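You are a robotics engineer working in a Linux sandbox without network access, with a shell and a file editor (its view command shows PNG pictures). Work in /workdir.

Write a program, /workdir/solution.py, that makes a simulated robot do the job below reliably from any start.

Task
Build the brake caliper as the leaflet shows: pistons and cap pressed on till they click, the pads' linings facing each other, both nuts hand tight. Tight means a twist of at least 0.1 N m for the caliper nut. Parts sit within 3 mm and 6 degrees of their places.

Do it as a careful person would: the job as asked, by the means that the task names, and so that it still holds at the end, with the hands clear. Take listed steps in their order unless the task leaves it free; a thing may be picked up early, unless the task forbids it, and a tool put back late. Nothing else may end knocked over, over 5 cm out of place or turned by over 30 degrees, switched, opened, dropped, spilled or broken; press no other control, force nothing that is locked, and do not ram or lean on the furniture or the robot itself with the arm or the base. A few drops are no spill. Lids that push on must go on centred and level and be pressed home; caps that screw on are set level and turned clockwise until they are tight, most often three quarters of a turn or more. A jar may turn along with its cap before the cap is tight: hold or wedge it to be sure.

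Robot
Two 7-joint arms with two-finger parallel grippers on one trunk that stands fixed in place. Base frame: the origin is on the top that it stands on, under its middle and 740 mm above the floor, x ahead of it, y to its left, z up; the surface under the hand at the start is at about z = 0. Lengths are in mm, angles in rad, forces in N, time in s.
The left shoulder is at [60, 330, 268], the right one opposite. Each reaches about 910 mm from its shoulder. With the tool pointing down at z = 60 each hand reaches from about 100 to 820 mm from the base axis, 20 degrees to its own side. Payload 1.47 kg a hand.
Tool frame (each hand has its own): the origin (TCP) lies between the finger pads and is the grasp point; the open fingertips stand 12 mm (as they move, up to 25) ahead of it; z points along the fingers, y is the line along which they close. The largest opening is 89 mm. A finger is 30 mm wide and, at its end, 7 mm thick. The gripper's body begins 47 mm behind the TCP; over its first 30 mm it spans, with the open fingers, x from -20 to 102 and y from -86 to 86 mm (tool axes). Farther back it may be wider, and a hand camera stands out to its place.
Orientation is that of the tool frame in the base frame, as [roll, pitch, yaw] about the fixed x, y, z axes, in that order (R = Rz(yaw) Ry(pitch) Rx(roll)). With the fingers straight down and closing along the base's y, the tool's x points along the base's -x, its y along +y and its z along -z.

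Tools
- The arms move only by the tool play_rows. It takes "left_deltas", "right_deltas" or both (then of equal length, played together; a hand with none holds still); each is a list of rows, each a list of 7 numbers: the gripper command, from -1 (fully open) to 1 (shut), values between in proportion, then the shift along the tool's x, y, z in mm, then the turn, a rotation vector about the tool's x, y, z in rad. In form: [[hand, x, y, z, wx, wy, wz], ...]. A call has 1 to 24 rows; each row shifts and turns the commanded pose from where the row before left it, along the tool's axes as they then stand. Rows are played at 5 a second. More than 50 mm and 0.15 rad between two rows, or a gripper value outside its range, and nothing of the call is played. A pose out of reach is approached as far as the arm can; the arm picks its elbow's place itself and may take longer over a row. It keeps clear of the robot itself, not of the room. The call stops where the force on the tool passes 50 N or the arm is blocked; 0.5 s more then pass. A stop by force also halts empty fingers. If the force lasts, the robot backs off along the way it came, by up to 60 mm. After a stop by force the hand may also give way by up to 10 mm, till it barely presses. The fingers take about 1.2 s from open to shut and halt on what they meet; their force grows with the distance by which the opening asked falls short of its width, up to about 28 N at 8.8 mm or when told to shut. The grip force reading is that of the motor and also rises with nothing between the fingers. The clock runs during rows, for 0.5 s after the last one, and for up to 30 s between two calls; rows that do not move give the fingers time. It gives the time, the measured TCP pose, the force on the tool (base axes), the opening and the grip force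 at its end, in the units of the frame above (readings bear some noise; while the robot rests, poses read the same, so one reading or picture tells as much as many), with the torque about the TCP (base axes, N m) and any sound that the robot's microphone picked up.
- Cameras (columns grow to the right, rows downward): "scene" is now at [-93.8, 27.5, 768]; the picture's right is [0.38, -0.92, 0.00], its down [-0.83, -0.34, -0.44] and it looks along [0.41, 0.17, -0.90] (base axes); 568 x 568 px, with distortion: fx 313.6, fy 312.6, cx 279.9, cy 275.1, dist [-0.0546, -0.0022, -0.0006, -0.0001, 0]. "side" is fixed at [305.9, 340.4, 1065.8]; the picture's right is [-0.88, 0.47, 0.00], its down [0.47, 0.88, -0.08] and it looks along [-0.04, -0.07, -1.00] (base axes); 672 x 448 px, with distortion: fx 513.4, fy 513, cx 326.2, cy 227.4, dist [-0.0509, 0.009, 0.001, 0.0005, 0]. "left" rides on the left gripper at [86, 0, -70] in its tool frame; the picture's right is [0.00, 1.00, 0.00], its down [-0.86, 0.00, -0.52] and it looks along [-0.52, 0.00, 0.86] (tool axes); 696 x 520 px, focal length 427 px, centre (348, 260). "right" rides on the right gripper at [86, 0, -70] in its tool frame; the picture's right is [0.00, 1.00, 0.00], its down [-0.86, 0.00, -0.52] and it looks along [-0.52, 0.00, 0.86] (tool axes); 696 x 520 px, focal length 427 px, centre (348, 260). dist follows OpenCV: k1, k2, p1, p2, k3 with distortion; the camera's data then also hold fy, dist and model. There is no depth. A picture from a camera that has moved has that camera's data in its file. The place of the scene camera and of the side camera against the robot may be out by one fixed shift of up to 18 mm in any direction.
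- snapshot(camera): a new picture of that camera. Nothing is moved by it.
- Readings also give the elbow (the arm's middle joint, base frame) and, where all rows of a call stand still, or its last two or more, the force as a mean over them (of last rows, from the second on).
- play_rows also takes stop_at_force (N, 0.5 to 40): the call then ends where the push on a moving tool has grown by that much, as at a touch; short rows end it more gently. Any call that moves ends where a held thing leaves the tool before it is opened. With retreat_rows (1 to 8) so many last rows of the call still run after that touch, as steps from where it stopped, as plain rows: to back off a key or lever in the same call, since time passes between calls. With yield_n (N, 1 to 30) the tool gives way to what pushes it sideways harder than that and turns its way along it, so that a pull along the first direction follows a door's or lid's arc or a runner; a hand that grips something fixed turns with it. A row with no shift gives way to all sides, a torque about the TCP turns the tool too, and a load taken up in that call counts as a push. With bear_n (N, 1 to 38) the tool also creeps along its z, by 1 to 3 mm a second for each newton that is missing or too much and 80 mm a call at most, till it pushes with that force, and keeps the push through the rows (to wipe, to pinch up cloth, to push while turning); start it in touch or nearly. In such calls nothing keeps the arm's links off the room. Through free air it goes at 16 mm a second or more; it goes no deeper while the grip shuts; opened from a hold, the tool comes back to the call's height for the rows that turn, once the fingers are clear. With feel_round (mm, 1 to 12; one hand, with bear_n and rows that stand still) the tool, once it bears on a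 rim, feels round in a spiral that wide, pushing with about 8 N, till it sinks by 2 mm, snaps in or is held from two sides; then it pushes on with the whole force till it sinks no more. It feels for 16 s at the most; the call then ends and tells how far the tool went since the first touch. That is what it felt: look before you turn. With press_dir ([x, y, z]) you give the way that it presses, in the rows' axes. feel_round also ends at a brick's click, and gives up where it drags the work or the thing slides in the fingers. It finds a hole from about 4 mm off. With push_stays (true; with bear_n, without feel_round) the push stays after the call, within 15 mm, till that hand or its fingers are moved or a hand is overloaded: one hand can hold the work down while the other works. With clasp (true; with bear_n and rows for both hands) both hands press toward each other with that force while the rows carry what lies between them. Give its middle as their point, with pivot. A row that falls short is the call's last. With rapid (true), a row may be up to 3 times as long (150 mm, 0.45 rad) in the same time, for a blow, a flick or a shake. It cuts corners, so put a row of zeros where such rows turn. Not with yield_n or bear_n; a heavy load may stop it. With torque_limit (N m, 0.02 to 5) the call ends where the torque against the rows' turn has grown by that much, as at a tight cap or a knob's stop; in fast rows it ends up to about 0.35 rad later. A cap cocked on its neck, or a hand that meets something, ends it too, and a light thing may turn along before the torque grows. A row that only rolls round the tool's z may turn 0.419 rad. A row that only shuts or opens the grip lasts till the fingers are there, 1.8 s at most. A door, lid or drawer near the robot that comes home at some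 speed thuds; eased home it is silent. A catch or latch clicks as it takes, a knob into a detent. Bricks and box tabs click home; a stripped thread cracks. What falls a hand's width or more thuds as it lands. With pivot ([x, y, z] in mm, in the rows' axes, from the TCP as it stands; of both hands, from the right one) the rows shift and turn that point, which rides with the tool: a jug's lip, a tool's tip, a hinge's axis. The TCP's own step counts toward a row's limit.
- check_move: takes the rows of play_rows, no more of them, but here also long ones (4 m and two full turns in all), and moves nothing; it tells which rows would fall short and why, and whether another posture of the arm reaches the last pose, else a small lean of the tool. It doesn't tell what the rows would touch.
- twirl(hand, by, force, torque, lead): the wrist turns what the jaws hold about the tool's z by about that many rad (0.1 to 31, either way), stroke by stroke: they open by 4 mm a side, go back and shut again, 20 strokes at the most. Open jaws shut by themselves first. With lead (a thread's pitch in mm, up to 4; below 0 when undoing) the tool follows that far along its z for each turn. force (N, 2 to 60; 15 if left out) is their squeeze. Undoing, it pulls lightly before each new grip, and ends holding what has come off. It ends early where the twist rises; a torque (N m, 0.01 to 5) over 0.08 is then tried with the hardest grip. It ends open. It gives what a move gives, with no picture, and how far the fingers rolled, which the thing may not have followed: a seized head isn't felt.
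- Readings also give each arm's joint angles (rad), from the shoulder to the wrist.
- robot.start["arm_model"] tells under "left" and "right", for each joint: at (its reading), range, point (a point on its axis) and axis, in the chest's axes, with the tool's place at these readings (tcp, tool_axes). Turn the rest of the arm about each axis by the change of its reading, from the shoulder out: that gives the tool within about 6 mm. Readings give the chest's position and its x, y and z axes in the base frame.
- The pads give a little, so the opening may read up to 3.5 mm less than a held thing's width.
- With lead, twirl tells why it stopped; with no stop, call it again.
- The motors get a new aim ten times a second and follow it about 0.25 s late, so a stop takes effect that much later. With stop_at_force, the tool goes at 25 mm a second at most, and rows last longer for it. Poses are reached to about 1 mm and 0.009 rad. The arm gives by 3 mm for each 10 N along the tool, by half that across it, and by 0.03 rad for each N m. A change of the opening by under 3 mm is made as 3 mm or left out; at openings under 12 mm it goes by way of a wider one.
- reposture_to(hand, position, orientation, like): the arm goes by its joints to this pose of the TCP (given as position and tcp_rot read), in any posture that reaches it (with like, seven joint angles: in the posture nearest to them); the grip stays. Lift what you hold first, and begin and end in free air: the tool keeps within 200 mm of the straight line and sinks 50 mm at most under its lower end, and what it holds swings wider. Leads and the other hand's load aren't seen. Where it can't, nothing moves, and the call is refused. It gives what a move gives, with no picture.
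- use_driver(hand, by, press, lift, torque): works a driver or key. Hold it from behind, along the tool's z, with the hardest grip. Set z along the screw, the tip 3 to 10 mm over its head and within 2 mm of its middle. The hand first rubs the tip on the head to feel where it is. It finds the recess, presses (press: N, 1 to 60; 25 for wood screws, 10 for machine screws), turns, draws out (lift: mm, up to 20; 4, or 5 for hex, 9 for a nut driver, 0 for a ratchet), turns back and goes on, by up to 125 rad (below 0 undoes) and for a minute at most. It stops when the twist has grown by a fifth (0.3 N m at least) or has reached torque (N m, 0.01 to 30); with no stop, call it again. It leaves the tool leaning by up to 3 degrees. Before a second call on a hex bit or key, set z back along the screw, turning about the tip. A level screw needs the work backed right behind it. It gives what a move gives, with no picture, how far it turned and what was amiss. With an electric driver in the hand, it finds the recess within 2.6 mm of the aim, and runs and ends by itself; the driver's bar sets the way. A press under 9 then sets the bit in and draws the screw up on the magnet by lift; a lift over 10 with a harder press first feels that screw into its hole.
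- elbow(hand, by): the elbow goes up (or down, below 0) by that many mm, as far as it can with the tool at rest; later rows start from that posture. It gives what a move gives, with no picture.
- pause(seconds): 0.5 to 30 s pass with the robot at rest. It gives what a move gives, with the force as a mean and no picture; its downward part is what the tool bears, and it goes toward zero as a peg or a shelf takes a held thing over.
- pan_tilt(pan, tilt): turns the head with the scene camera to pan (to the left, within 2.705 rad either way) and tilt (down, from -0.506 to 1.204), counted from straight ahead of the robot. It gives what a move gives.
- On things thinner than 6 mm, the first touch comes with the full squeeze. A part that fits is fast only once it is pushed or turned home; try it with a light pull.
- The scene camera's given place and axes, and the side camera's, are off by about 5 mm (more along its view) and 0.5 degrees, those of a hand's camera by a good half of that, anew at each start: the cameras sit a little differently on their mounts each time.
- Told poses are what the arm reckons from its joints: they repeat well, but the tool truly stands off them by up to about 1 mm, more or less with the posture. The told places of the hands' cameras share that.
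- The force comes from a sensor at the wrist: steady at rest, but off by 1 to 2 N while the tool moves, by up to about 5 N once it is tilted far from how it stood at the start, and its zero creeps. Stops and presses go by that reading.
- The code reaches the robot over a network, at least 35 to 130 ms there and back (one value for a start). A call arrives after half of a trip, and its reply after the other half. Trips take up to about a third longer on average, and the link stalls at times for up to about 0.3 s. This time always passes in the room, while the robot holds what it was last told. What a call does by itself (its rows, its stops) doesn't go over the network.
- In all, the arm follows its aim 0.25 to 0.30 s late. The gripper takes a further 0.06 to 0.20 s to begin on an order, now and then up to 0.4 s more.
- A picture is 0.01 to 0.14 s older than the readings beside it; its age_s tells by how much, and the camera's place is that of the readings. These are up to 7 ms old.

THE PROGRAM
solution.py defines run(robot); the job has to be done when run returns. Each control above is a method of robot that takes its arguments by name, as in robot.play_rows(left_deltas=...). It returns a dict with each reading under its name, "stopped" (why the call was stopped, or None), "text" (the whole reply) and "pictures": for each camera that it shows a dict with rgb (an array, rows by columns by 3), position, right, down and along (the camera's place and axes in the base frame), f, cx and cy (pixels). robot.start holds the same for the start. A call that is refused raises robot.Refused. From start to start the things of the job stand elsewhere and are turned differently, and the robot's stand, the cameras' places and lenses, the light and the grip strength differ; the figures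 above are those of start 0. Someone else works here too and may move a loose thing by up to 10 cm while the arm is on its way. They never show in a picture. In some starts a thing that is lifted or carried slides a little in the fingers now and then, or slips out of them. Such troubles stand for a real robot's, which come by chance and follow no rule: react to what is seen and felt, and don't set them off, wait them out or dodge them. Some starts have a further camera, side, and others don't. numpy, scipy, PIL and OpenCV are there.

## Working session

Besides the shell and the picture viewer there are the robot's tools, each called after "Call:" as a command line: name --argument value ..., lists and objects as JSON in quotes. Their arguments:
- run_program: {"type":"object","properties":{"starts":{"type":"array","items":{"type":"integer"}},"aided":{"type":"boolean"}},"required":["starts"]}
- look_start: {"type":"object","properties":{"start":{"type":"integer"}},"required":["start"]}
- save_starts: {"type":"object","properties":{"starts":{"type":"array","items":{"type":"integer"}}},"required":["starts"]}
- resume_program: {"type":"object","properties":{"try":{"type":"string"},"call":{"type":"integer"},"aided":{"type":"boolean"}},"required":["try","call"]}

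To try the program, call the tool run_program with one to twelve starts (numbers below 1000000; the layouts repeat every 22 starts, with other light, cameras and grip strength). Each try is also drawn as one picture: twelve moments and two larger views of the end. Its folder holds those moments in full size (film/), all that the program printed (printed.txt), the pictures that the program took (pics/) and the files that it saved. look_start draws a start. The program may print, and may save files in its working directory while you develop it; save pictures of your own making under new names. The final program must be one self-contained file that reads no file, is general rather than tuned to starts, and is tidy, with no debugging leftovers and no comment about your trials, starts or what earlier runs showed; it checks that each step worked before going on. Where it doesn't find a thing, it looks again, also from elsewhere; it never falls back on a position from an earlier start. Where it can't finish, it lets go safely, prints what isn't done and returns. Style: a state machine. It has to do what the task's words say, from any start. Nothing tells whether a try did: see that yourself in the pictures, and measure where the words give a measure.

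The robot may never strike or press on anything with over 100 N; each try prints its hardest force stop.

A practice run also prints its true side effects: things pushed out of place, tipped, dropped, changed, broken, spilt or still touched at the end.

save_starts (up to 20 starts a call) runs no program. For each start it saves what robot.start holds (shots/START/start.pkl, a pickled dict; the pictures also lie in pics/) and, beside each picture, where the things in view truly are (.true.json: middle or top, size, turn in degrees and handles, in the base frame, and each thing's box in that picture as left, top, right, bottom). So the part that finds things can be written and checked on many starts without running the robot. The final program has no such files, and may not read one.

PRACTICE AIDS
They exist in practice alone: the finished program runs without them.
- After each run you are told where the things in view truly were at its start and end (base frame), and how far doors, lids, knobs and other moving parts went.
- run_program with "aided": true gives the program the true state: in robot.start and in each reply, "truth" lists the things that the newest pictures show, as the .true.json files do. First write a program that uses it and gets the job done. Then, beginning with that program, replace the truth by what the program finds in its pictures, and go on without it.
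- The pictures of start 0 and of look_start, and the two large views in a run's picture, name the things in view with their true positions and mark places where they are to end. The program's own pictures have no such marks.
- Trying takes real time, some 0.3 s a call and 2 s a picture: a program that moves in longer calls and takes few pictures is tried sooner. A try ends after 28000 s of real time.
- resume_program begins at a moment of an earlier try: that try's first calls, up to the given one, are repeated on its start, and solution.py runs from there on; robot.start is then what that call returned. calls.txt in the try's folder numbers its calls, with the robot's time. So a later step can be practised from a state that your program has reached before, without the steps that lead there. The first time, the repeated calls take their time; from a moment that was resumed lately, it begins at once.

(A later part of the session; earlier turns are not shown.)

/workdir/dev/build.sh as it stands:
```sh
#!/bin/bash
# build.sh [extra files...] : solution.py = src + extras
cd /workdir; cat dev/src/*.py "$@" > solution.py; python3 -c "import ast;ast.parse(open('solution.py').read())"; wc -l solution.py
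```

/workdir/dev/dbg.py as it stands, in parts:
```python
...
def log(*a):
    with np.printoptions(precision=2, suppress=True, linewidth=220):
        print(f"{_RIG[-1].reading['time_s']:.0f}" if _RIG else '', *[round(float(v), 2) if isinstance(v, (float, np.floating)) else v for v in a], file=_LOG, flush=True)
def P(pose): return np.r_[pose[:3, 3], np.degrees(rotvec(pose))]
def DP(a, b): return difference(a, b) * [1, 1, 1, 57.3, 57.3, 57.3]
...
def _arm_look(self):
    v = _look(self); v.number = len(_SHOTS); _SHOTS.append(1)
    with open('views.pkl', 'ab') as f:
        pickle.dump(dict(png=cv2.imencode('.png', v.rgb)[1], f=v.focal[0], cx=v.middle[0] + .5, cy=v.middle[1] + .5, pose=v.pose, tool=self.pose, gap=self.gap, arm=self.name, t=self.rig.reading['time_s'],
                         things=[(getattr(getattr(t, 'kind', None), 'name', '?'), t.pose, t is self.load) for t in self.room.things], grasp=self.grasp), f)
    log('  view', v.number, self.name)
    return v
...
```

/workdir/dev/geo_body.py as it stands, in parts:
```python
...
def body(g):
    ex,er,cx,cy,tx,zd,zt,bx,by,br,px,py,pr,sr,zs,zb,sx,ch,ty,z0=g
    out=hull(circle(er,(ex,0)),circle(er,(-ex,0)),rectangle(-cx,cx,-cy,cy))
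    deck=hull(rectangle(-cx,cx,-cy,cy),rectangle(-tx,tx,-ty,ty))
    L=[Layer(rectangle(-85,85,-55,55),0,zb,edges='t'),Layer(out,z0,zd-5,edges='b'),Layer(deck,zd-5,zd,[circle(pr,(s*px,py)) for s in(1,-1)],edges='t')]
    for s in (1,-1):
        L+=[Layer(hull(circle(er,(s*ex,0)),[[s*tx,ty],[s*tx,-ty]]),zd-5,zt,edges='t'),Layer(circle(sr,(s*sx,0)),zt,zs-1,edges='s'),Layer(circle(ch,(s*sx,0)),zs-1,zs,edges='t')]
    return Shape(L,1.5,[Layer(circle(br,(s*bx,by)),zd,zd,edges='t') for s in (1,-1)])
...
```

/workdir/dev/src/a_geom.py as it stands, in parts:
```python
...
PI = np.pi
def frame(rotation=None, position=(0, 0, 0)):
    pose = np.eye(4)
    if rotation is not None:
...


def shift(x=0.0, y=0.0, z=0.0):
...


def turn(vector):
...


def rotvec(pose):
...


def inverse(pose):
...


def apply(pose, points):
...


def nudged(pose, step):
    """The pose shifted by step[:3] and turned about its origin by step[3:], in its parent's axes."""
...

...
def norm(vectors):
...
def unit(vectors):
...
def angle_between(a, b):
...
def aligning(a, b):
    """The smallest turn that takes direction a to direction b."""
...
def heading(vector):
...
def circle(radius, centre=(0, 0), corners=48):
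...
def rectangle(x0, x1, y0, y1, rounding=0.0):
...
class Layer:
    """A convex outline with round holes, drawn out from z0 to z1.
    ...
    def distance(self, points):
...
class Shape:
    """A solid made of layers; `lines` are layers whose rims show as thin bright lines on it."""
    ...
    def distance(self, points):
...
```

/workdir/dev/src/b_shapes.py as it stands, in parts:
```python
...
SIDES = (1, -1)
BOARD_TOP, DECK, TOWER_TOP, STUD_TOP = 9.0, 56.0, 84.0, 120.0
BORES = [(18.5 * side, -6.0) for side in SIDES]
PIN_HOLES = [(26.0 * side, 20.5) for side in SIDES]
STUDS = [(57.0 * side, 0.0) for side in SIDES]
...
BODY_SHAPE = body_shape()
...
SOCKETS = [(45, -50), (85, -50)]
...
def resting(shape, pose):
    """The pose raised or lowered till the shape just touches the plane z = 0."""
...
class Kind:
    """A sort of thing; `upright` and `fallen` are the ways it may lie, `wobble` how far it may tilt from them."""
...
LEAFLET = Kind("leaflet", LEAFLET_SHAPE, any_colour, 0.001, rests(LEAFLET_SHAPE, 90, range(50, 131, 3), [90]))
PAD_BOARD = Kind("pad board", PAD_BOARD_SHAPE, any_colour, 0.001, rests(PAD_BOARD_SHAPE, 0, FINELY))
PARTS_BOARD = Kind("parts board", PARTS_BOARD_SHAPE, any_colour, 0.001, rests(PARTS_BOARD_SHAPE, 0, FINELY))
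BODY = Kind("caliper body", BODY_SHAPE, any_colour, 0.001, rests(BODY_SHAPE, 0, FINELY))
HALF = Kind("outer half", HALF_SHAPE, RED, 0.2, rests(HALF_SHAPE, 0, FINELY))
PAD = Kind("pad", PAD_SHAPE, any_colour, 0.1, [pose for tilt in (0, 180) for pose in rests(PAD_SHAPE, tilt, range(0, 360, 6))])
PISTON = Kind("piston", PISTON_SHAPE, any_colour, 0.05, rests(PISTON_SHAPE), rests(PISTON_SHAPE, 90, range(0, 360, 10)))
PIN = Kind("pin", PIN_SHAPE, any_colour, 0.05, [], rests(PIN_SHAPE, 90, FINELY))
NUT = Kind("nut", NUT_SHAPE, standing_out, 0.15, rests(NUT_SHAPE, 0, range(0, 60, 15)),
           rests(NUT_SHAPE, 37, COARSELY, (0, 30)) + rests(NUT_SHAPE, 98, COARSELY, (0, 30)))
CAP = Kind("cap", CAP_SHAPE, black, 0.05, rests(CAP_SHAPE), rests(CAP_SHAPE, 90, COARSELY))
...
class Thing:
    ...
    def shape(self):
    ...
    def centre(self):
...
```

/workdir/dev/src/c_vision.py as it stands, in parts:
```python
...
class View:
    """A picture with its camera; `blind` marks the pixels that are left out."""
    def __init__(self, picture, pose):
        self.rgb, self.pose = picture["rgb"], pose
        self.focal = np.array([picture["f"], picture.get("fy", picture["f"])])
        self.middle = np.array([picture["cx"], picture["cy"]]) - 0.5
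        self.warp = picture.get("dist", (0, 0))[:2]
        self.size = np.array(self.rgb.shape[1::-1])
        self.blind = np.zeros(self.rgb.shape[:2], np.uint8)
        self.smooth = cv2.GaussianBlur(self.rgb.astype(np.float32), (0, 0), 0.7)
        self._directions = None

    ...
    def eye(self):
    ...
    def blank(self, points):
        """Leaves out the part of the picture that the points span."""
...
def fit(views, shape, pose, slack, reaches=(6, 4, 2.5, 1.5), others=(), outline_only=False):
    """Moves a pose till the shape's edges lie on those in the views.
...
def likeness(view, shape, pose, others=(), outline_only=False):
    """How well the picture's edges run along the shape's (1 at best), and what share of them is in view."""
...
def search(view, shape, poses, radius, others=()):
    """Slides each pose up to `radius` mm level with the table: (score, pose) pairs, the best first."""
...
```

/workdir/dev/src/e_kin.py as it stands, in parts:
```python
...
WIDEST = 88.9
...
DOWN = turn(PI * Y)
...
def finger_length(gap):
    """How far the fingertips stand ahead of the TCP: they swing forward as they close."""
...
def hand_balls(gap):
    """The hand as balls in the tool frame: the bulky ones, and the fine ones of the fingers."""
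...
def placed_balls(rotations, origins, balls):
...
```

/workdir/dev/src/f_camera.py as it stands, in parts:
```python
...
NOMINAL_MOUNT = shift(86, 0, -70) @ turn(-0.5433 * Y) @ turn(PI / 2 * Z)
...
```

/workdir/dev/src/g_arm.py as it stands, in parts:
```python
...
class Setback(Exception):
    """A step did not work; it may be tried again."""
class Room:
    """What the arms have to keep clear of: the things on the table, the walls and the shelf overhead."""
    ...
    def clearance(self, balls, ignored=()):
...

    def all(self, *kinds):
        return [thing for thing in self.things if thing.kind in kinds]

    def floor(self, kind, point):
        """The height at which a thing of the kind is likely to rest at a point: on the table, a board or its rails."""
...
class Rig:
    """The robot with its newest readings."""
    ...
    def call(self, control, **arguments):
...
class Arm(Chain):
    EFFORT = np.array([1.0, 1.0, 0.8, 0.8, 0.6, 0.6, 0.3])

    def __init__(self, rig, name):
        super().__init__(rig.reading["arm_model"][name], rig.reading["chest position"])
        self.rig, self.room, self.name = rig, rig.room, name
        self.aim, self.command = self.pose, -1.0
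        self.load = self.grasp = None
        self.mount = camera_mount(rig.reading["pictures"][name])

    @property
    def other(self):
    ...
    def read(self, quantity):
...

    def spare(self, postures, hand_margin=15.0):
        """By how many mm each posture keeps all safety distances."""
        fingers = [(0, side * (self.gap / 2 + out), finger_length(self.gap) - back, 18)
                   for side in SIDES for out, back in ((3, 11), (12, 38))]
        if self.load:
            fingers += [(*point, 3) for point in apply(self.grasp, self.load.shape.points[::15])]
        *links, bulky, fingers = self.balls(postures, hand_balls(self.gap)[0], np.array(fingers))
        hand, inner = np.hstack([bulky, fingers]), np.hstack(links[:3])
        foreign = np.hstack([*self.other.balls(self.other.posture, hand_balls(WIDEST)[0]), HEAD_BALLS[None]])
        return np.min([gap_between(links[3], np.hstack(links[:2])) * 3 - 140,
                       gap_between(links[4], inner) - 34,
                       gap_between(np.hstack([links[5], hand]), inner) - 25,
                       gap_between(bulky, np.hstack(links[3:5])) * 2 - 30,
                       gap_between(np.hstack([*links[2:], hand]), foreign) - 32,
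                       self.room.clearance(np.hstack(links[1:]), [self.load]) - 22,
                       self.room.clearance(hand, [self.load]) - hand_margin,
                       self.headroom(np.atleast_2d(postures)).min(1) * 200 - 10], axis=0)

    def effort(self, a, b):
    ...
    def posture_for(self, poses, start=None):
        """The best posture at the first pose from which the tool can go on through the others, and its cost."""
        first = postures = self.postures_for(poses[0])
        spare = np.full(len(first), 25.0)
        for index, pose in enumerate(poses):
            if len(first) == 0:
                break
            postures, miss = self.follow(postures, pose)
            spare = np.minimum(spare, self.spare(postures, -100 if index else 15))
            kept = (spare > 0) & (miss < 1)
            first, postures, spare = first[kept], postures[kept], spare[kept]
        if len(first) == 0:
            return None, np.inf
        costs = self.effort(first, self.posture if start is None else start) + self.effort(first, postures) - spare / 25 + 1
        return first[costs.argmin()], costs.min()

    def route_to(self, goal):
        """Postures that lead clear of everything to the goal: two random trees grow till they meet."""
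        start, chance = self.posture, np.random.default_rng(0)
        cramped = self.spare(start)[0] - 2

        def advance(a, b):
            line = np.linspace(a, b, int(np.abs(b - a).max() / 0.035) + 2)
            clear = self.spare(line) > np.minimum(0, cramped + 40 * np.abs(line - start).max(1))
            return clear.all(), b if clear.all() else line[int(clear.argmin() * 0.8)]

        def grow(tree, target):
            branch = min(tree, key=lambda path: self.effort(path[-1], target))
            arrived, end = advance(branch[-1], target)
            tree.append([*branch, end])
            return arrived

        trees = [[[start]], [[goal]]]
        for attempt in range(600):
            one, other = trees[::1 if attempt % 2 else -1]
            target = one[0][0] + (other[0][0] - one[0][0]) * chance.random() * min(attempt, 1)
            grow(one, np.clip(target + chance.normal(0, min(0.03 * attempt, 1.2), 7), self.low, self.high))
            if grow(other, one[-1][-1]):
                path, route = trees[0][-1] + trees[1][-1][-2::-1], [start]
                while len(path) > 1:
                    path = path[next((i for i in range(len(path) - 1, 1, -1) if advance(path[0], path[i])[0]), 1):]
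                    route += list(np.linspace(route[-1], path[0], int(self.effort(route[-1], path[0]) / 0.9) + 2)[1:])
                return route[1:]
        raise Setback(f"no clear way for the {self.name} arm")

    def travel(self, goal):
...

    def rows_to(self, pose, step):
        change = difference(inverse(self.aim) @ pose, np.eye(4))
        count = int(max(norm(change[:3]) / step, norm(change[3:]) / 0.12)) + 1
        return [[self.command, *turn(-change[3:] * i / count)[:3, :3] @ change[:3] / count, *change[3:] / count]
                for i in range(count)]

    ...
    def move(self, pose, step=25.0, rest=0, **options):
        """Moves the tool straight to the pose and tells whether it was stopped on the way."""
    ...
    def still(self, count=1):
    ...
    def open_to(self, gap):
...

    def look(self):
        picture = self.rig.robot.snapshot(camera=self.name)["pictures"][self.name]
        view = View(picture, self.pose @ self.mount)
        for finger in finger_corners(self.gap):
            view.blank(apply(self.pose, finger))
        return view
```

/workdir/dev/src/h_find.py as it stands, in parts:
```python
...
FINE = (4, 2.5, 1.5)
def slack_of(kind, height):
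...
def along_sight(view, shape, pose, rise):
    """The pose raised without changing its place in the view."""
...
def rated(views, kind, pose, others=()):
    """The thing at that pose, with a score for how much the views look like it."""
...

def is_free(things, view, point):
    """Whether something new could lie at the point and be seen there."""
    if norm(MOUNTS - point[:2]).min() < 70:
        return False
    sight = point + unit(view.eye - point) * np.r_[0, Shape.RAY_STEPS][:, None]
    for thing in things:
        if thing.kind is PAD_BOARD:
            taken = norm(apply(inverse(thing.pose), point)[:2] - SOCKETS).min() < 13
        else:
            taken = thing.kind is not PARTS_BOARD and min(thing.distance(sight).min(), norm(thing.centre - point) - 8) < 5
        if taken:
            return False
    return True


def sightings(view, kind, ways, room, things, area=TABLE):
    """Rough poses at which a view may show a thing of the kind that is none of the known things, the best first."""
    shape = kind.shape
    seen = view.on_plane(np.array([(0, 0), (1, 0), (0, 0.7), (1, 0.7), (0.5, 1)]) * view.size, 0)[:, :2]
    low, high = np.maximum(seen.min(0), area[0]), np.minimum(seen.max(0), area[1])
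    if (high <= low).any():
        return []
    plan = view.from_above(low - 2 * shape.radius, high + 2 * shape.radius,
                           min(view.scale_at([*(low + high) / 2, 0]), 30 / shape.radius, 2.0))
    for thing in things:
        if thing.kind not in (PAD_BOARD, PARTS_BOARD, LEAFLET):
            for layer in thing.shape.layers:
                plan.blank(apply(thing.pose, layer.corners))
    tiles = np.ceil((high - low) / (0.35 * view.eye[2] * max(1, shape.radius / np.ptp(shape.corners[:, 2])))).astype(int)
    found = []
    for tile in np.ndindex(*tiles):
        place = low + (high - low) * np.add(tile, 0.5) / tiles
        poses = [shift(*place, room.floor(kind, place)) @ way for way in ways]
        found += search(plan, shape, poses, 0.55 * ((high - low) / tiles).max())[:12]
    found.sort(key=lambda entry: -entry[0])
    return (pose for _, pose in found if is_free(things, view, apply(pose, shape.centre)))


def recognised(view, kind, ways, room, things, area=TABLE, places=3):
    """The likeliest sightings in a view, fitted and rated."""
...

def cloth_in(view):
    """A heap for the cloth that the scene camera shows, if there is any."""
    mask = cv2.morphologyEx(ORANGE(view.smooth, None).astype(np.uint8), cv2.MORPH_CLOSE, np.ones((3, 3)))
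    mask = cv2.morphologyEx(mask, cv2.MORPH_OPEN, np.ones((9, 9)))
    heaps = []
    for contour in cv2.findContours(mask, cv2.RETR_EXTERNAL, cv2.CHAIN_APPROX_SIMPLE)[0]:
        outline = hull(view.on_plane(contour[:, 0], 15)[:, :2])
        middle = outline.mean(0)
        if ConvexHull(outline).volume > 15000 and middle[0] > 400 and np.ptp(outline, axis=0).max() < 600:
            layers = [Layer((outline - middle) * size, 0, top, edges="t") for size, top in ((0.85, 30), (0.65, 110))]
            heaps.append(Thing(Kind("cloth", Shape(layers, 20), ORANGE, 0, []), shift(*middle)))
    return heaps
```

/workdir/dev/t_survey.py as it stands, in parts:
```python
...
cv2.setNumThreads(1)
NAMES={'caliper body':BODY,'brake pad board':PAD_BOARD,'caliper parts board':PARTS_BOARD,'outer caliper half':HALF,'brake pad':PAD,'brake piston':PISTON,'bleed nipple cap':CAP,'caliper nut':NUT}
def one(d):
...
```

```bash
cd /workdir/dev
python3 - <<'EOF'
p='/workdir/dev/src/g_arm.py'; s=open(p).read()
s=s.replace('''0.6, 0.6, 0.3])
''','''0.6, 0.6, 0.3])
    PARKED = {"left": (-2.2, -0.1, 0, 2.1, 0, 1.14, 0), "right": (0.05, -0.6, 0, 2.2, 0, 1.54, 0)}
''')
s=s.replace('''        self.load = self.grasp = None
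''','''        self.load = self.grasp = None
        self.parked = np.array(self.PARKED[name], float)
''')
s=s.replace('''    def spare(self, postures, hand_margin=15.0):
        """By how many mm each posture keeps all safety distances."""
''','''    def spare(self, postures, other_posture, hand_margin=15.0):
        """By how many mm each posture keeps all safety distances."""
''').replace("self.other.balls(self.other.posture,","self.other.balls(other_posture,")
s=s.replace("self.spare(postures, -100 if index else 15)","self.spare(postures, self.other.parked, -100 if index else 15)")
s=s.replace("self.spare(start)[0]","self.spare(start, self.other.posture)[0]").replace("self.spare(line)","self.spare(line, self.other.posture)")
s=s.replace('''    def rows_to(''','''    def park(self):
        if self.effort(self.posture, self.parked) > 0.2:
            self.travel(self.parked)

    def reach(self, poses):
        """Brings the tool to the first pose, in a posture from which it can go on through the others."""
        posture, _ = self.posture_for(poses)
        if posture is None:
            raise Setback(f"out of the {self.name} arm's reach")
        self.other.park()
        self.travel(posture)

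    def rows_to(''')
s=s.replace('''    def look(self):
''','''    def look(self):
        self.rig.call("pause", seconds=0.5)
''')
s=s.replace('''    def all(self''','''    def admits(self, tool, gaps, ignored):
        """Whether a hand can come straight down to the pose and work there with these openings."""
        for gap in gaps:
            for balls, margin in zip(hand_balls(gap), (6.0, 0.3)):
                origins = tool[:3, 3] + np.outer((0, 8, 18, 30), Z)
                if self.clearance(placed_balls(tool[None, :3, :3], origins, balls), ignored).min() < margin:
                    return False
        return True

    def all(self''')
open(p,'w').write(s)
p='/workdir/dev/src/c_vision.py'; s=open(p).read()
s=s.replace('self.rgb, self.pose = picture["rgb"], pose','self.picture, self.rgb, self.pose = picture, picture["rgb"], pose')
open(p,'w').write(s)
p='/workdir/dev/src/h_find.py'; s=open(p).read()
s=s.replace("        if thing.kind not in (PAD_BOARD, PARTS_BOARD, LEAFLET):","        if thing.kind not in (PAD_BOARD, PARTS_BOARD, LEAFLET):")
s=s.replace("def is_free(things, view, point):","def is_free(things, view, kind, point):").replace("something new could","a thing of the kind could").replace("if thing.kind is PAD_BOARD:","if thing.kind is PAD_BOARD and kind is not PARTS_BOARD:").replace("is_free(things, view, apply","is_free(things, view, kind, apply")
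s=s.replace('''def cloth_in(''','''def pinned_down(views, kind, poses, others=()):
    """The best that can be made of some rough poses with views from different sides."""
    found = []
    for view, pose in poses:
        heights = [along_sight(view, kind.shape, pose, rise) for rise in np.arange(-12, 12.5, 1.5)]
        pose = max(heights, key=lambda option: sum(likeness(v, kind.shape, option, others)[0] for v in views))
        found.append(rated(views, kind, fit(views, kind.shape, pose, slack_of(kind, 3), (6, *FINE), others), others))
    return max(found, key=lambda thing: thing.score, default=None)


def cloth_in(''')
open(p,'w').write(s)
EOF
cat > src/j_plan.py <<'EOF'


# --------------------------------------------------------------------------- choosing views, grasps and places

@dataclass
class Grip:
    """Where the jaws take a part, and how far behind their tips that point lies.

    `faces` are the turns about its z at which it offers that width, `twins` those that leave it looking the same.
    """

    point: tuple
    width: float
    inset: float
    faces: range
    twins: range


ANY_TURN, HALF_TURN, NO_TURN = range(0, 360, 15), range(0, 360, 180), range(1)
GRIPS = {PISTON: Grip((0, 0, 19), 32, 6, ANY_TURN, ANY_TURN),
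         PIN: Grip((0, 0, 38), 6.8, 8, ANY_TURN, ANY_TURN),
         PAD: Grip((0, -7.25, 4.5), 37, 3.7, HALF_TURN, NO_TURN),
         HALF: Grip((0, 0, 12), 56, 8, HALF_TURN, HALF_TURN),
         NUT: Grip((0, 0, 7), 13, 4.8, range(0, 360, 60), ANY_TURN),
         CAP: Grip((0, 0, 8), 12.2, 5, ANY_TURN, ANY_TURN)}
HOVER = 50.0
STROKE = 2 * PI / 3


@dataclass
class Plan:
    """An arm, the part's pose in its tool frame, the opening to come with, and a stop on the table if one is needed."""

    arm: Arm
    grasp: np.ndarray
    opening: float
    layover: np.ndarray = None


def lean_of(tool):
    return angle_between(tool[:3, 2], -Z)


def descent(tool, height=HOVER):
    return [shift(z=height) @ tool, tool]


def viewpoint(target, bearing, distance, lean):
    """The tool pose at which the hand camera looks at the target from that distance."""
    return shift(*target) @ turn(Z * bearing) @ turn(Y * lean) @ DOWN @ shift(*-apply(NOMINAL_MOUNT, distance * Z))


def viewpoint_pair(arms, target, distance, variant=0):
    """An arm and two of its postures that show the target from different sides."""
    best = np.inf, None, None
    for farther, arm, lean in itertools.product((0, 50, 110), arms, (0.0, 0.3, 0.75)):
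        if best[0] < 2.5 + farther / 25 + 3 * lean:
            continue
        for bearing in np.arange(8) * PI / 4 + 0.3 * variant:
            first, second = (viewpoint(target, bearing + side * 0.6, distance + farther, lean) for side in SIDES)
            posture, cost = arm.posture_for([first])
            if cost < best[0]:
                following, more = arm.posture_for([second], posture)
                cost += more + farther / 25 + 3 * lean + 2 * np.cos(bearing - 2.4 * variant) * (variant > 0)
                best = min(best, (cost, arm, [posture, following]), key=lambda entry: entry[0])
    if best[1] is None:
        raise Setback("no way to look at it")
    return best[1:]


def holds(part):
    """Tool poses at which the jaws would hold the part as it lies."""
    grip, axis = GRIPS[part.kind], part.pose[:3, 2]
    if abs(axis[2]) > 0.6:
        down, ends = -axis * np.sign(axis[2]), (0,)
        closings = [part.pose[:3, :3] @ turn(Z * angle)[:3, 1] for angle in np.radians(grip.faces)]
    else:
        down, ends = -Z, (0, -30)
        closings = [unit(np.cross(axis, Z)) * side for side in SIDES]
    for closing, lean, end in itertools.product(closings, np.radians((0, 10, -10, 20, -20, 30, -30, 45, -45)), ends):
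        jaws = frame(np.c_[np.cross(closing, down), closing, down], apply(part.pose, grip.point)) @ turn(Y * lean)
        low_corner = np.clip(end - 40 * jaws[2, 0], -11, 11) * (part.kind not in (PAD, HALF))
        yield jaws @ shift(-low_corner, 0, grip.inset - finger_length(grip.width))


def pickups(rig, part, tools):
    """Those of the tool poses that an arm can take the part at: (cost, plan) pairs, the cheapest first."""
    width, found = GRIPS[part.kind].width, []
    for tool in tools:
        play = next((play for play in (16, 8) if rig.room.admits(tool, (width, width + play), [part])), None)
        for arm in rig.arms if play else ():
            posture, cost = arm.posture_for(descent(tool))
            if posture is not None:
                found.append((cost + 16 / play + 4 * (posture[5] < 0), Plan(arm, inverse(tool) @ part.pose, width + play)))
    return sorted(found, key=lambda entry: entry[0])


def approach(arm, grasp, part, step, body):
    """How the arm best brings a part so held to its seat: the seat's twin in the body's frame, and the tool's way."""
    grip, best = GRIPS[part.kind], (np.inf, None, None)
    for angle in np.radians(grip.twins):
        seat = step.seat @ turn(Z * angle)
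        tool = body.pose @ shift(z=step.let_go) @ seat @ inverse(grasp)
        way = descent(tool, step.entry - step.let_go + HOVER)
        if part.kind is NUT:
            way += [tool @ turn(Z * STROKE * share) for share in (0.35, 0.7, 1.05)]
        if all(arm.room.admits(pose, (grip.width, grip.width + 10), [part]) for pose in way[1:]):
            outlook = abs(tool[:3, 0] @ body.pose[:3, 0]) * (part.kind is PIN)
            best = min(best, (arm.posture_for(way)[1] + outlook, seat, way), key=lambda entry: entry[0])
    return best[1:]


def direct_plan(rig, part, step, body):
    """A grasp with which one arm can take the part and also seat it; the more upright the hand, the better."""
    by_lean = {}
    for tool in holds(part):
        seated = step.seat @ inverse(part.pose) @ tool
        if part.kind is not NUT or norm((seated - step.seat)[:2, 3]) + 10 * lean_of(seated) < 1:
            by_lean.setdefault(round(np.degrees(lean_of(seated)) / 5) * 5, []).append(tool)
    for lean in sorted(lean for lean in by_lean if lean <= step.most_lean):
        for _, plan in pickups(rig, part, by_lean[lean])[:8]:
            if approach(plan.arm, plan.grasp, part, step, body)[0] is not None:
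                return plan
    return None


def free_spots(room, part):
    """Level, empty places where the part could be set down, the handiest first."""
    spots = []
    for place in itertools.product(range(180, 381, 20), range(-460, 500, 20)):
        ring = np.vstack([circle(part.shape.radius * size + more, place, 16) for size, more in ((0.4, 0), (1, 0), (1, 10))])
        floors = {room.floor(NUT, point) for point in ring[-16::2]}
        if len(floors) == 1 and room.clearance(np.c_[ring, np.tile((min(floors) + 5, 0), (48, 1))], [part]) > 4.5:
            spots.append(np.array([*place, min(floors)]))
    spots.sort(key=lambda spot: norm(spot[:2] - (290, part.centre[1] / 3)))
    kept = []
    for spot in spots:
        if all(norm(spot - other) > 45 for other in kept):
            kept.append(spot)
    return kept[:12]


def layover_plan(rig, part, step):
    """A grasp and a place on the table where the part can be left more upright or within better reach."""
    grip, spots, options = GRIPS[part.kind], free_spots(rig.room, part), []
    up = step.seat[2, :3]
    tilt = angle_between(part.pose[:3, :3] @ up, Z)
    for cost, plan in pickups(rig, part, holds(part)):
        level = aligning(plan.grasp[:3, :3] @ up, -Z)
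        for pitch in [level, *(turn(Y * angle) for angle in np.radians(range(-60, 61, 5)))]:
            lying = resting(part.shape, frame((DOWN @ pitch @ plan.grasp)[:3, :3]))
            left_over = angle_between(lying[:3, :3] @ up, Z)
            tool = shift(300) @ lying @ inverse(plan.grasp)
            if left_over < max(tilt - 0.8, 0.01) and Room().admits(tool, (grip.width, grip.width + 14), []):
                options.append((cost + 15 * left_over + 2 * lean_of(tool), plan, lying))
    for _, plan, lying in sorted(options, key=lambda option: option[0])[:25]:
        for spot in spots:
            places = [shift(*spot) @ turn(Z * bearing) @ lying for bearing in np.arange(12) * PI / 6]
            tools = [place @ inverse(plan.grasp) for place in places]
            costs = [plan.arm.posture_for(descent(tool))[1]
                     if rig.room.admits(tool, (grip.width, grip.width + 14), [part]) else np.inf for tool in tools]
            if min(costs) < np.inf:
                return Plan(plan.arm, plan.grasp, plan.opening, places[np.argmin(costs)])
    raise Setback(f"no way to take the {part.kind.name}")
EOF
cat > src/k_job.py <<'EOF'


# --------------------------------------------------------------------------- the job

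@dataclass(eq=False)
class Step:
    """A part's seat in the body's frame; it engages `entry` mm above it, and is let go `let_go` mm above it."""

    name: str
    kind: Kind
    seat: np.ndarray
    entry: float
    let_go: float
    most_lean: float
    part: Thing = None
    done: bool = False


def leaflet_steps():
    return [*(Step("piston", PISTON, shift(*bore, 38), 18, 8, 30) for bore in BORES),
            *(Step("pin", PIN, shift(*hole, 38), 18, 0, 50) for hole in PIN_HOLES),
            Step("pad with its lining up", PAD, shift(0, 2, 58), 25, 0, 20),
            Step("pad with its lining down", PAD, shift(0, 2, 76) @ turn(PI * Y), 16, 0, 20),
            Step("outer half", HALF, shift(z=TOWER_TOP), STUD_TOP - TOWER_TOP, 0, 20),
            *(Step("nut", NUT, shift(*stud, TOWER_TOP + 22), 14, 0, 0) for stud in STUDS),
            Step("cap", CAP, shift(z=TOWER_TOP + 27), 9, 0, 10)]


class Job:
    """The state machine: each state is a method that returns the next one."""

    def __init__(self, robot):
        self.rig = Rig(robot)
        self.room = self.rig.room
        self.steps = leaflet_steps()
        self.body = self.part = self.plan = None
        self.setbacks = 0

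    @property
    def step(self):
        return next((step for step in self.steps if not step.done), None)

    @property
    def fitted(self):
        return [step.part for step in self.steps if step.part]

    def run(self):
        state = self.scan_room
        while state:
            try:
                state = state()
            except (Setback, self.rig.robot.Refused) as setback:
                print("setback:", setback)
                self.setbacks += 1
                state = self.recover if self.setbacks < 3 else None

    # ---- looking

    def views_of(self, target, distance, arms=None):
        arm, postures = viewpoint_pair(arms or self.rig.arms, target, distance, self.setbacks)
        arm.other.park()
        views = []
        for posture in postures:
            arm.travel(posture)
            views.append(arm.look())
        return views

    def set_body(self, pose):
        change = pose @ inverse(self.body.pose)
        for thing in [self.body, *self.fitted]:
            thing.pose = change @ thing.pose

    def refit_body(self, views):
        pose = search(views[0], BODY_SHAPE, [self.body.pose @ turn(Z * angle) for angle in (0, 0.02, -0.02)], 6, self.fitted)[0][1]
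        pose = fit(views, BODY_SHAPE, pose, [5, 5, 1, 0.003, 0.003, 0.05], (6, *FINE), self.fitted)
        if rated(views, BODY, pose, self.fitted).score < 0.45:
            raise Setback("the body is not where it was")
        self.set_body(pose)

    def refit_grasp(self, view):
        arm = self.plan.arm
        own = View(view.picture, arm.mount)
        arm.grasp = fit([own], self.part.shape, arm.grasp, [0.15, 0.15, 1, 0.01, 0.05, 0.02], (6, *FINE))

    # ---- states

    def scan_room(self):
        unknown = Shape([Layer(rectangle(130, 700, -700, 700), 0, 150), Layer(rectangle(400, 700, -200, 700), 0, 255)], 100)
        self.room.things = [Thing(Kind("unknown", unknown, any_colour, 0, []), np.eye(4))]
        for arm in self.rig.arms:
            arm.park()
        self.rig.call("pan_tilt", pan=0.15, tilt=1.1)
        picture = self.rig.robot.snapshot(camera="scene")["pictures"]["scene"]
        view = View(picture, frame(np.transpose([picture[key] for key in ("right", "down", "along")]), picture["position"]))
        self.scenery = recognised(view, LEAFLET, LEAFLET.upright, self.room, [], np.array([(380, -250), (680, 550)]), 2)[:1]
        self.scenery += cloth_in(view)
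        return self.survey

    def survey(self):
        views = []
        for y in (-320, -80, 400, 160):
            arm = self.rig.arms[y < 0]
            arm.reach([shift(215, y + 15 * (y < -300), 335) @ turn(Y * 0.36) @ DOWN @ shift(*-NOMINAL_MOUNT[:3, 3])])
            views.append(arm.look())
        self.room.things = list(self.scenery)
        for kind in (BODY, PAD_BOARD, PARTS_BOARD, HALF, PAD, PISTON, CAP, NUT):
            count = max(1, sum(step.kind is kind for step in self.steps))
            ways = kind.upright + kind.fallen * (kind is NUT)
            found = [thing for view in views for thing in recognised(view, kind, ways, self.room, self.room.things, places=count + 1)]
            for thing in sorted(found, key=lambda thing: -thing.score):
                known = self.room.all(kind)
                if len(known) < count and all(norm(thing.centre - other.centre) > 1.4 * kind.shape.radius for other in known):
                    self.room.things.append(thing)
        self.body = self.room.all(BODY)[0]
        board = self.room.all(PAD_BOARD)[0]
        self.room.things += [Thing(PIN, board.pose @ shift(*socket, BOARD_TOP)) for socket in SOCKETS]
        self.room.back, self.room.right = board.centre[0] + 405, min(board.centre[1] - 905, -480)
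        return self.inspect

    def inspect(self):
        step = self.step
        if step is None:
            return self.finish
        loose = [thing for thing in self.room.all(step.kind) if thing not in self.fitted]
        self.part = part = max(loose, key=lambda thing: thing.pose[2, 2] * step.seat[2, 2] + thing.score)
        self.views = views = self.views_of(part.centre, 160 + part.shape.radius / 2)
        others = [thing for thing in self.room.things if thing is not part]
        poses = [(view, search(view, part.shape, [part.pose], 5, others)[0][1]) for view in views]
        if part.kind is not PIN:
            area = part.centre[:2] + [[-25], [25]]
            poses += [(view, thing.pose) for view in views
                      for thing in recognised(view, part.kind, part.kind.upright + part.kind.fallen, self.room, others, area, 2)[:3]]
        found = pinned_down(views, part.kind, poses, others)
        if found.score < 0.5:
            raise Setback(f"the {step.name} is not where it was")
        part.pose, part.score = found.pose, found.score
        if abs(part.pose[2, 2]) > 0.997 and part.kind not in (PIN, HALF):
            part.pose = nudged(part.pose, np.r_[0, 0, 0, rotvec(aligning(part.pose[:3, 2], Z * np.sign(part.pose[2, 2])))])
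            part.pose = fit(views, part.shape, part.pose, [2, 2, 2, 1e-4, 1e-4, 0.1], FINE, others)
        return self.pick

    def pick(self):
        part, grip = self.part, GRIPS[self.part.kind]
        self.plan = plan = direct_plan(self.rig, part, self.step, self.body) or layover_plan(self.rig, part, self.step)
        arm = plan.arm
        arm.reach(descent(part.pose @ inverse(plan.grasp)))
        view = arm.look()
        others = [thing for thing in self.room.things if thing is not part]
        pose = search(view, part.shape, [part.pose], 3, others)[0][1]
        pose = fit([view], part.shape, pose, [2, 2, 0.05, 1e-4, 1e-4, 0.02], FINE, others)
        if rated([view], part.kind, pose, others).score < 0.45:
            raise Setback(f"the {part.kind.name} is not where it was")
        part.pose = pose
        tool = pose @ inverse(plan.grasp)
        arm.open_to(plan.opening)
        if arm.move(shift(z=20) @ tool, 10) or arm.move(tool, 3, stop_at_force=5):
            raise Setback(f"the fingers met something by the {part.kind.name}")
        arm.open_to(0)
        if abs(arm.gap - grip.width) > 5:
            raise Setback(f"missed the {part.kind.name}")
        arm.load, arm.grasp = part, plan.grasp.copy()
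        arm.grasp[[0, 2], 3] = (inverse(arm.pose) @ pose)[[0, 2], 3]
        if arm.move(shift(z=HOVER) @ tool, 8):
            raise Setback(f"could not lift the {part.kind.name}")
        return self.insert if plan.layover is None else self.set_down

    def set_down(self):
        arm = self.plan.arm
        way = descent(self.plan.layover @ inverse(arm.grasp))
        arm.reach(way)
        arm.move(shift(z=8) @ way[1], 8)
        arm.move(way[1], 1, stop_at_force=3)
        self.part.pose = self.plan.layover
        self.release(14)
        return self.inspect

    def release(self, play):
        arm = self.plan.arm
        arm.open_to(GRIPS[self.part.kind].width + play)
        arm.load = None
        arm.move(shift(z=HOVER) @ arm.aim, 10)
        arm.open_to(WIDEST)

    def insert(self):
        arm, step, part = self.plan.arm, self.step, self.part
        seat, way = approach(arm, arm.grasp, part, step, self.body)
        if seat is None:
            raise Setback("the seat is out of reach")
        arm.reach(way)

        def above(height):
            return self.body.pose @ shift(z=height) @ seat @ inverse(arm.grasp)

        def height():
            return (inverse(self.body.pose) @ arm.pose @ arm.grasp - seat)[2, 3]

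        for next_height in (step.entry + 8, step.entry + 4):
            view = arm.look()
            self.refit_grasp(view)
            view.blank(apply(arm.pose @ arm.grasp, part.shape.corners))
            self.refit_body([view])
            arm.move(above(next_height), 8)
        if not arm.move(above(step.entry - 4), 1, stop_at_force=4):
            arm.move(above(step.let_go - 3), 1.5, stop_at_force=5)
        log("height", height(), DP(arm.pose @ arm.grasp, self.body.pose @ seat), arm.read("force")); truth(self)
        arm.look()
        step.part = part
        part.pose = self.body.pose @ seat
        if part.kind is NUT:
            return self.screw
        self.release(8)
        return self.press if part.kind in (PISTON, CAP) else self.check

    def press(self):
        arm, step = self.plan.arm, self.step
        gap = 18 if step.kind is PISTON else 0
        top = apply(step.part.pose, (0, 0, step.part.shape.corners[:, 2].max()))
        tool = shift(*top) @ turn(Z * heading(-arm.pose[:3, 0])) @ DOWN @ shift(z=-finger_length(gap))
        arm.open_to(gap)
        arm.reach(descent(tool))
        arm.move(shift(z=step.entry + 2) @ tool, 10)
        arm.move(shift(z=-3) @ tool, 1.5, stop_at_force=4)
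        for force in (15, 25, 38):
            reply = arm.play(arm.still(8), bear_n=force)
            log(force, DP(arm.pose, tool), arm.read("force"), [l for l in reply["text"].split("\n") if not l.startswith(("left", "right", "chest", "head", "time"))])
        arm.aim = arm.pose
        arm.move(shift(z=HOVER) @ tool, 10)
        arm.open_to(WIDEST)
        return self.check

    def screw(self):
        arm = self.plan.arm
        for _ in range(3):
            reply = self.rig.call("twirl", hand=arm.name, by=12, force=20, torque=0.25, lead=1.25)
            log(P(arm.pose), arm.posture, arm.gap, [l for l in reply["text"].split("\n") if not l.startswith(("left_", "right_", "chest", "head", "time"))]); truth(self)
            if reply["stopped"]:
                break
        arm.aim = arm.pose
        self.release(12)
        return self.check

    def check(self):
        step = self.step
        views = self.views_of(step.part.centre, 170)
        self.refit_body(views)
        others = [self.body, *self.fitted[:-1]]
        found = pinned_down(views, step.kind, [(views[0], step.part.pose)], others)
        log("check", found.score, DP(inverse(self.body.pose) @ found.pose, step.seat)); truth(self)
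        step.done, self.setbacks = True, 0
        return self.inspect

    def recover(self):
        return None

    def finish(self):
        for arm in self.rig.arms:
            arm.park()


def run(robot):
    Job(robot).run()
EOF
cat >> dbg.py <<'EOF'
import traceback
_TN = {'piston': 'brake piston', 'pin': 'pad pin', 'pad': 'brake pad', 'outer half': 'outer caliper half', 'nut': 'caliper nut', 'cap': 'bleed nipple cap'}
def truth(job):
    T = job.rig.reading.get('truth') or []
    b = [t for t in T if t['name'] == 'caliper body']
    if not b or not job.part: return
    B = shift(*b[0]['centre'][:2]) @ turn(Z * np.radians(b[0]['yaw']))
    log('   TRUE body', b[0]['centre'][:2], b[0]['yaw'], *[(apply(inverse(B), t['centre']).round(1).tolist(), t['tilt']) for t in T if t['name'] == _TN[job.part.kind.name] and norm(apply(inverse(B), t['centre'])[:2]) < 75])
def _wrap(cls, name, after):
    f = getattr(cls, name) if cls else globals()[name]
    def g(*a, **k):
        pre = (a[0].body.pose.copy() if a[0].body else None, a[0].plan.arm.grasp if a[0].plan else None) if cls is Job else None
        t = time.process_time()
        try: r = f(*a, **k)
        except Exception as e:
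            log('!!', name, repr(e)); raise
        after(r, pre, time.process_time() - t, *a); return r
    g.__name__ = name
    if cls: setattr(cls, name, g)
    else: globals()[name] = g
if 'Job' in globals():
    for _n in ('scan_room', 'survey', 'inspect', 'pick', 'set_down', 'insert', 'press', 'screw', 'check', 'recover', 'finish'):
        _wrap(Job, _n, lambda r, p, t, j, n=_n: log('==', n, 'ok', j.step.name if j.step else '', f'cpu {t:.0f}', *((P(j.part.pose), j.part.score) if n == 'inspect' else (j.plan.arm.name, P(j.plan.grasp), j.plan.arm.gap, j.plan.arm.posture) if n == 'pick' else [(t.kind.name, t.centre.round().tolist(), round(t.score, 2)) for t in j.room.things] if n == 'survey' else ())))
    _wrap(Job, 'refit_body', lambda r, p, t, j, v: log('   body', DP(j.body.pose, p[0]), 'z', j.body.pose[2, 3], rated(v, BODY, j.body.pose, j.fitted).score))
    _wrap(Job, 'refit_grasp', lambda r, p, t, j, v, *a: log('   grasp', DP(j.plan.arm.grasp, p[1]), likeness(View(v.picture, j.plan.arm.mount), j.part.shape, j.plan.arm.grasp)[0]))
EOF
sed -i "s/    log('  view', v.number, self.name)/    print(f'v{v.number}', end=' ', file=_LOG)/" dbg.py
cd .. && dev/build.sh dev/dbg.py
```

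```text
1500 solution.py
```

Call:
run_program --starts '[19]' --aided true

```text
start 19: the program ran to its end; ended at 351 s after 209 calls; force stops 1, the hardest at 50 N; side effects: none; picture: runs/013_start19/film.png
truly, at the start (base frame, mm): caliper body middle [268.0, 41.0, 60.0], turned 37.0 degrees; pad pin middle [227.0, 250.0, 32.0], turned -89.0 degrees; brake pad middle [322.0, 352.0, 23.0], turned -89.0 degrees; pad pin middle [228.0, 211.0, 32.0], turned -89.0 degrees; brake pad middle [324.0, 242.0, 23.0], turned 91.0 degrees; outer caliper half middle [341.0, -285.0, 28.0], turned -112.0 degrees; brake piston middle [225.0, 370.0, 20.0], turned -89.0 degrees; caliper nut middle [241.0, -205.0, 15.0], turned -44.0 degrees; brake piston middle [266.0, 202.0, 20.0], turned -92.0 degrees; caliper nut middle [210.0, -144.0, 15.0], turned -98.0 degrees; bleed nipple cap middle [219.0, -264.0, 16.0], turned -2.0 degrees; brake caliper leaflet middle [522.0, 191.0, 133.0], turned -94.0 degrees; orange t-shirt middle [517.0, -198.0, 44.0], its own corners (two of the hem, then the upper outer ends) [[423.0, -206.0, 4.0], [527.0, -179.0, 2.0], [436.0, -327.0, 12.0], [448.0, -138.0, 1.0]], the middle of its top edge [627.0, -230.0, 5.0], 12% lying open; brake pad board middle [277.0, 296.0, 12.0], turned -89.0 degrees; caliper parts board middle [288.0, -186.0, 9.0], turned -95.0 degrees
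truly, at the end (base frame, mm): caliper body middle [268.0, 41.0, 60.0], turned 37.0 degrees; pad pin middle [276.0, 73.0, 61.0], turned -55.0 degrees; brake pad middle [322.0, 352.0, 23.0], turned -89.0 degrees; pad pin middle [235.0, 42.0, 61.0], turned -9.0 degrees; brake pad middle [324.0, 242.0, 23.0], turned 91.0 degrees; outer caliper half middle [341.0, -285.0, 28.0], turned -112.0 degrees; brake piston middle [286.0, 47.0, 49.0], turned -105.0 degrees; caliper nut middle [241.0, -205.0, 15.0], turned -44.0 degrees; brake piston middle [257.0, 25.0, 49.0], turned -32.0 degrees; caliper nut middle [210.0, -144.0, 15.0], turned -98.0 degrees; bleed nipple cap middle [219.0, -264.0, 16.0], turned -2.0 degrees; brake pad board middle [277.0, 296.0, 12.0], turned -89.0 degrees; brake caliper leaflet middle [522.0, 191.0, 133.0], turned -94.0 degrees; orange t-shirt middle [517.0, -198.0, 44.0], its own corners (two of the hem, then the upper outer ends) [[423.0, -206.0, 4.0], [527.0, -179.0, 2.0], [436.0, -327.0, 12.0], [448.0, -138.0, 1.0]], the middle of its top edge [627.0, -230.0, 5.0], 12% lying open; caliper parts board middle [288.0, -186.0, 9.0], turned -95.0 degrees
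setback: no way to take the pad
```

```bash
cd /workdir; cat runs/013*/log.txt | tr -s ' ' | cut -c1-250
```

```text
12 == scan_room ok piston cpu 1
v0 v1 v2 v3 43 == survey ok piston cpu 52 ('leaflet', [531.0, 204.0, 133.0], 0.69) ('cloth', [542.0, -198.0, 55.0], 0.0) ('caliper body', [268.0, 41.0, 60.0], 0.9) ('pad board', [276.0, 296.0, 11.0], 0.76) ('parts board', [289.0, -186.0, 9.0], 0.79) 
v4 v5 79 == inspect ok piston cpu 2 [224.67 370.05 8.74 -0. 0. 164.45] 0.84
v6 97 == pick ok piston cpu 1 left [ 0. -0. 37.85 142.8 109.58 -0. ] 31.9 [ 0.82 -0.46 -0.8 2.78 2.66 -0.75 1.48]
v7 108 grasp [-0.03 0.02 -0.02 -0.05 0.97 0.08] 0.88
108 body [-0.43 0.73 -0.98 -0.08 0.1 -0.07] z -0.99 0.72
v8 111 grasp [-0.03 -0. -0.19 -0.05 -0.37 0.05] 0.88
111 body [ 0.11 0.17 0.14 0.02 0.13 -0.02] z -0.85 0.65
116 height 6.18 [ 0.26 -0.51 6.18 0.13 -0.07 -0.05] [-0.7 1. 1.9]
116 TRUE body [268.0, 41.0] 37.0 ([18.8, -6.6, 55.0], 0)
v9 122 == insert ok piston cpu 1
132 15 [ 0.45 -0.35 0.53 0.28 0.07 0. ] [-2.1 3.1 14.9] ['heard: snap', 'stops so far: 1, the hardest at 50 N']
135 25 [ 0.55 -0.45 0.43 0.32 0.1 -0.11] [-3.2 3.3 24. ] ['stops so far: 1, the hardest at 50 N']
138 38 [ 0.85 -1.15 0.23 0.32 0.1 -0.17] [-4. 6.7 42. ] ['stops so far: 1, the hardest at 50 N']
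140 == press ok piston cpu 0
v10 v11 147 body [0.04 0.09 0.16 0.1 0.02 0.02] z -0.69 0.75
147 check 0.72 [ -0.07 -0.2 0.41 -0.47 0.48 107.84]
147 TRUE body [268.0, 41.0] 37.0 ([18.0, -6.0, 49.0], 0)
147 == check ok piston cpu 1
v12 v13 166 == inspect ok piston cpu 3 [266.27 202.62 8.78 -0. 0. 157.39] 0.85
v14 181 == pick ok piston cpu 1 right [ -0. 0. 37.85 23.49 178.46 0. ] 31.6 [ 0.87 0.52 0.38 1.78 -0.23 0.89 2.01]
v15 186 grasp [-0. -0.04 0.19 0.1 0.57 0. ] 0.88
186 body [-0.62 -0.51 0.43 0.05 -0.17 0.1 ] z -0.26 0.8
v16 189 grasp [-0.01 -0. -0.09 0.02 -0.15 0.05] 0.81
189 body [ 0.3 0.15 -0.11 -0.05 -0.05 0.03] z -0.37 0.74
192 height 16.35 [-0.2 0.16 16.35 -0.25 0.06 0.07] [-0.2 0. -1. ]
192 TRUE body [268.0, 41.0] 37.0 ([18.0, -6.0, 49.0], 0) ([-18.4, -6.2, 65.0], 0)
v17 198 == insert ok piston cpu 1
209 15 [ 0.14 0.43 1.47 -0.08 -0.03 -0.11] [-4.2 -6.1 14.6] ['stops so far: 1, the hardest at 50 N']
212 25 [ 0.74 2.43 1.07 -0.02 0.11 -0.17] [-6.5 -7.6 26.9] ['stops so far: 1, the hardest at 50 N']
215 38 [ 0.14 2.43 -0.73 -0.26 -0.36 -0.12] [ -8.9 -12.1 37.3] ['heard: snap', 'stops so far: 1, the hardest at 50 N']
218 == press ok piston cpu 0
v18 v19 225 body [ 0.31 0.17 0.42 0.05 -0.04 -0.07] z 0.05 0.9
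225 check 0.94 [ 0.07 -0.14 0.47 -0.56 0.3 -179.24]
225 TRUE body [268.0, 41.0] 37.0 ([18.0, -6.0, 49.0], 0) ([-18.4, -6.2, 49.0], 0)
225 == check ok pin cpu 2
v20 v21 234 == inspect ok pin cpu 1 [227.14 250.95 8.89 0.04 0.39 -87.3 ] 0.84
v22 251 == pick ok pin cpu 5 right [ 13.77 0. 54.44 -151.13 -87.25 13.22] 6.7 [ 0.81 0.61 0.53 1.64 -0.14 0.93 1.81]
v23 255 grasp [ 0.01 0. 0.17 -0.03 0.19 0.02] 0.75
255 body [-0.03 -0.17 -0.53 0.07 -0.06 0.02] z -0.48 0.87
v24 259 grasp [ 0. -0.02 0.07 0.02 0.11 -0.01] 0.58
259 body [-0.05 0.15 0.14 -0.01 0.01 -0.02] z -0.33 0.72
265 height -0.07 [ 0.59 -0.04 -0.07 -0.04 -0.36 -0.12] [-0.3 0.1 0.3]
265 TRUE body [268.0, 41.0] 37.0 ([26.4, 20.1, 61.0], 0)
v25 272 == insert ok pin cpu 1
v26 v27 278 body [ 0.16 -0.27 -0.12 -0.05 -0.06 0.01] z -0.46 0.86
278 check 0.88 [ 0.11 -0.08 0.07 -0.14 0. -85.22]
278 TRUE body [268.0, 41.0] 37.0 ([25.6, 20.7, 61.0], 0)
278 == check ok pin cpu 1
v28 v29 285 == inspect ok pin cpu 1 [228.32 210.82 9.18 0.29 0.11 -88.32] 0.87
v30 302 == pick ok pin cpu 5 right [-13.43 0. 54.44 170.76 45.76 14.94] 6.7 [ 1.16 0.52 0.18 1.66 -0.24 1.1 2.47]
v31 307 grasp [-0. 0.01 -0.1 0.03 0.1 0.01] 0.77
307 body [-0.49 0. 0.13 -0.05 0.18 0.04] z -0.33 0.82
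v32 310 grasp [ 0. -0.02 0.04 0. 0.05 0. ] 0.79
310 body [-0.12 -0.03 -0.18 -0.03 0.02 0.02] z -0.51 0.75
317 height 0.72 [ 0.17 0.28 0.72 0.03 0.19 -0.16] [-0.4 0.2 0.4]
317 TRUE body [268.0, 41.0] 37.0 ([25.6, 20.7, 61.0], 0) ([-25.8, 20.7, 61.0], 0)
v33 323 == insert ok pin cpu 1
v34 v35 335 body [ 0.82 0.29 0.26 -0.05 -0.17 0.01] z -0.25 0.89
335 check 0.86 [ 0.13 0.41 0.15 0.55 -0.41 -50.8 ]
335 TRUE body [268.0, 41.0] 37.0 ([25.6, 20.7, 61.0], 0) ([-25.8, 20.7, 61.0], 0)
335 == check ok pad with its lining up cpu 1
v36 v37 350 == inspect ok pad with its lining up cpu 5 [ 321.05 352.32 21.14 -126.11 -128.44 0. ] 0.81
350 !! pick Setback('no way to take the pad')
350 == recover ok pad with its lining up cpu 0
```

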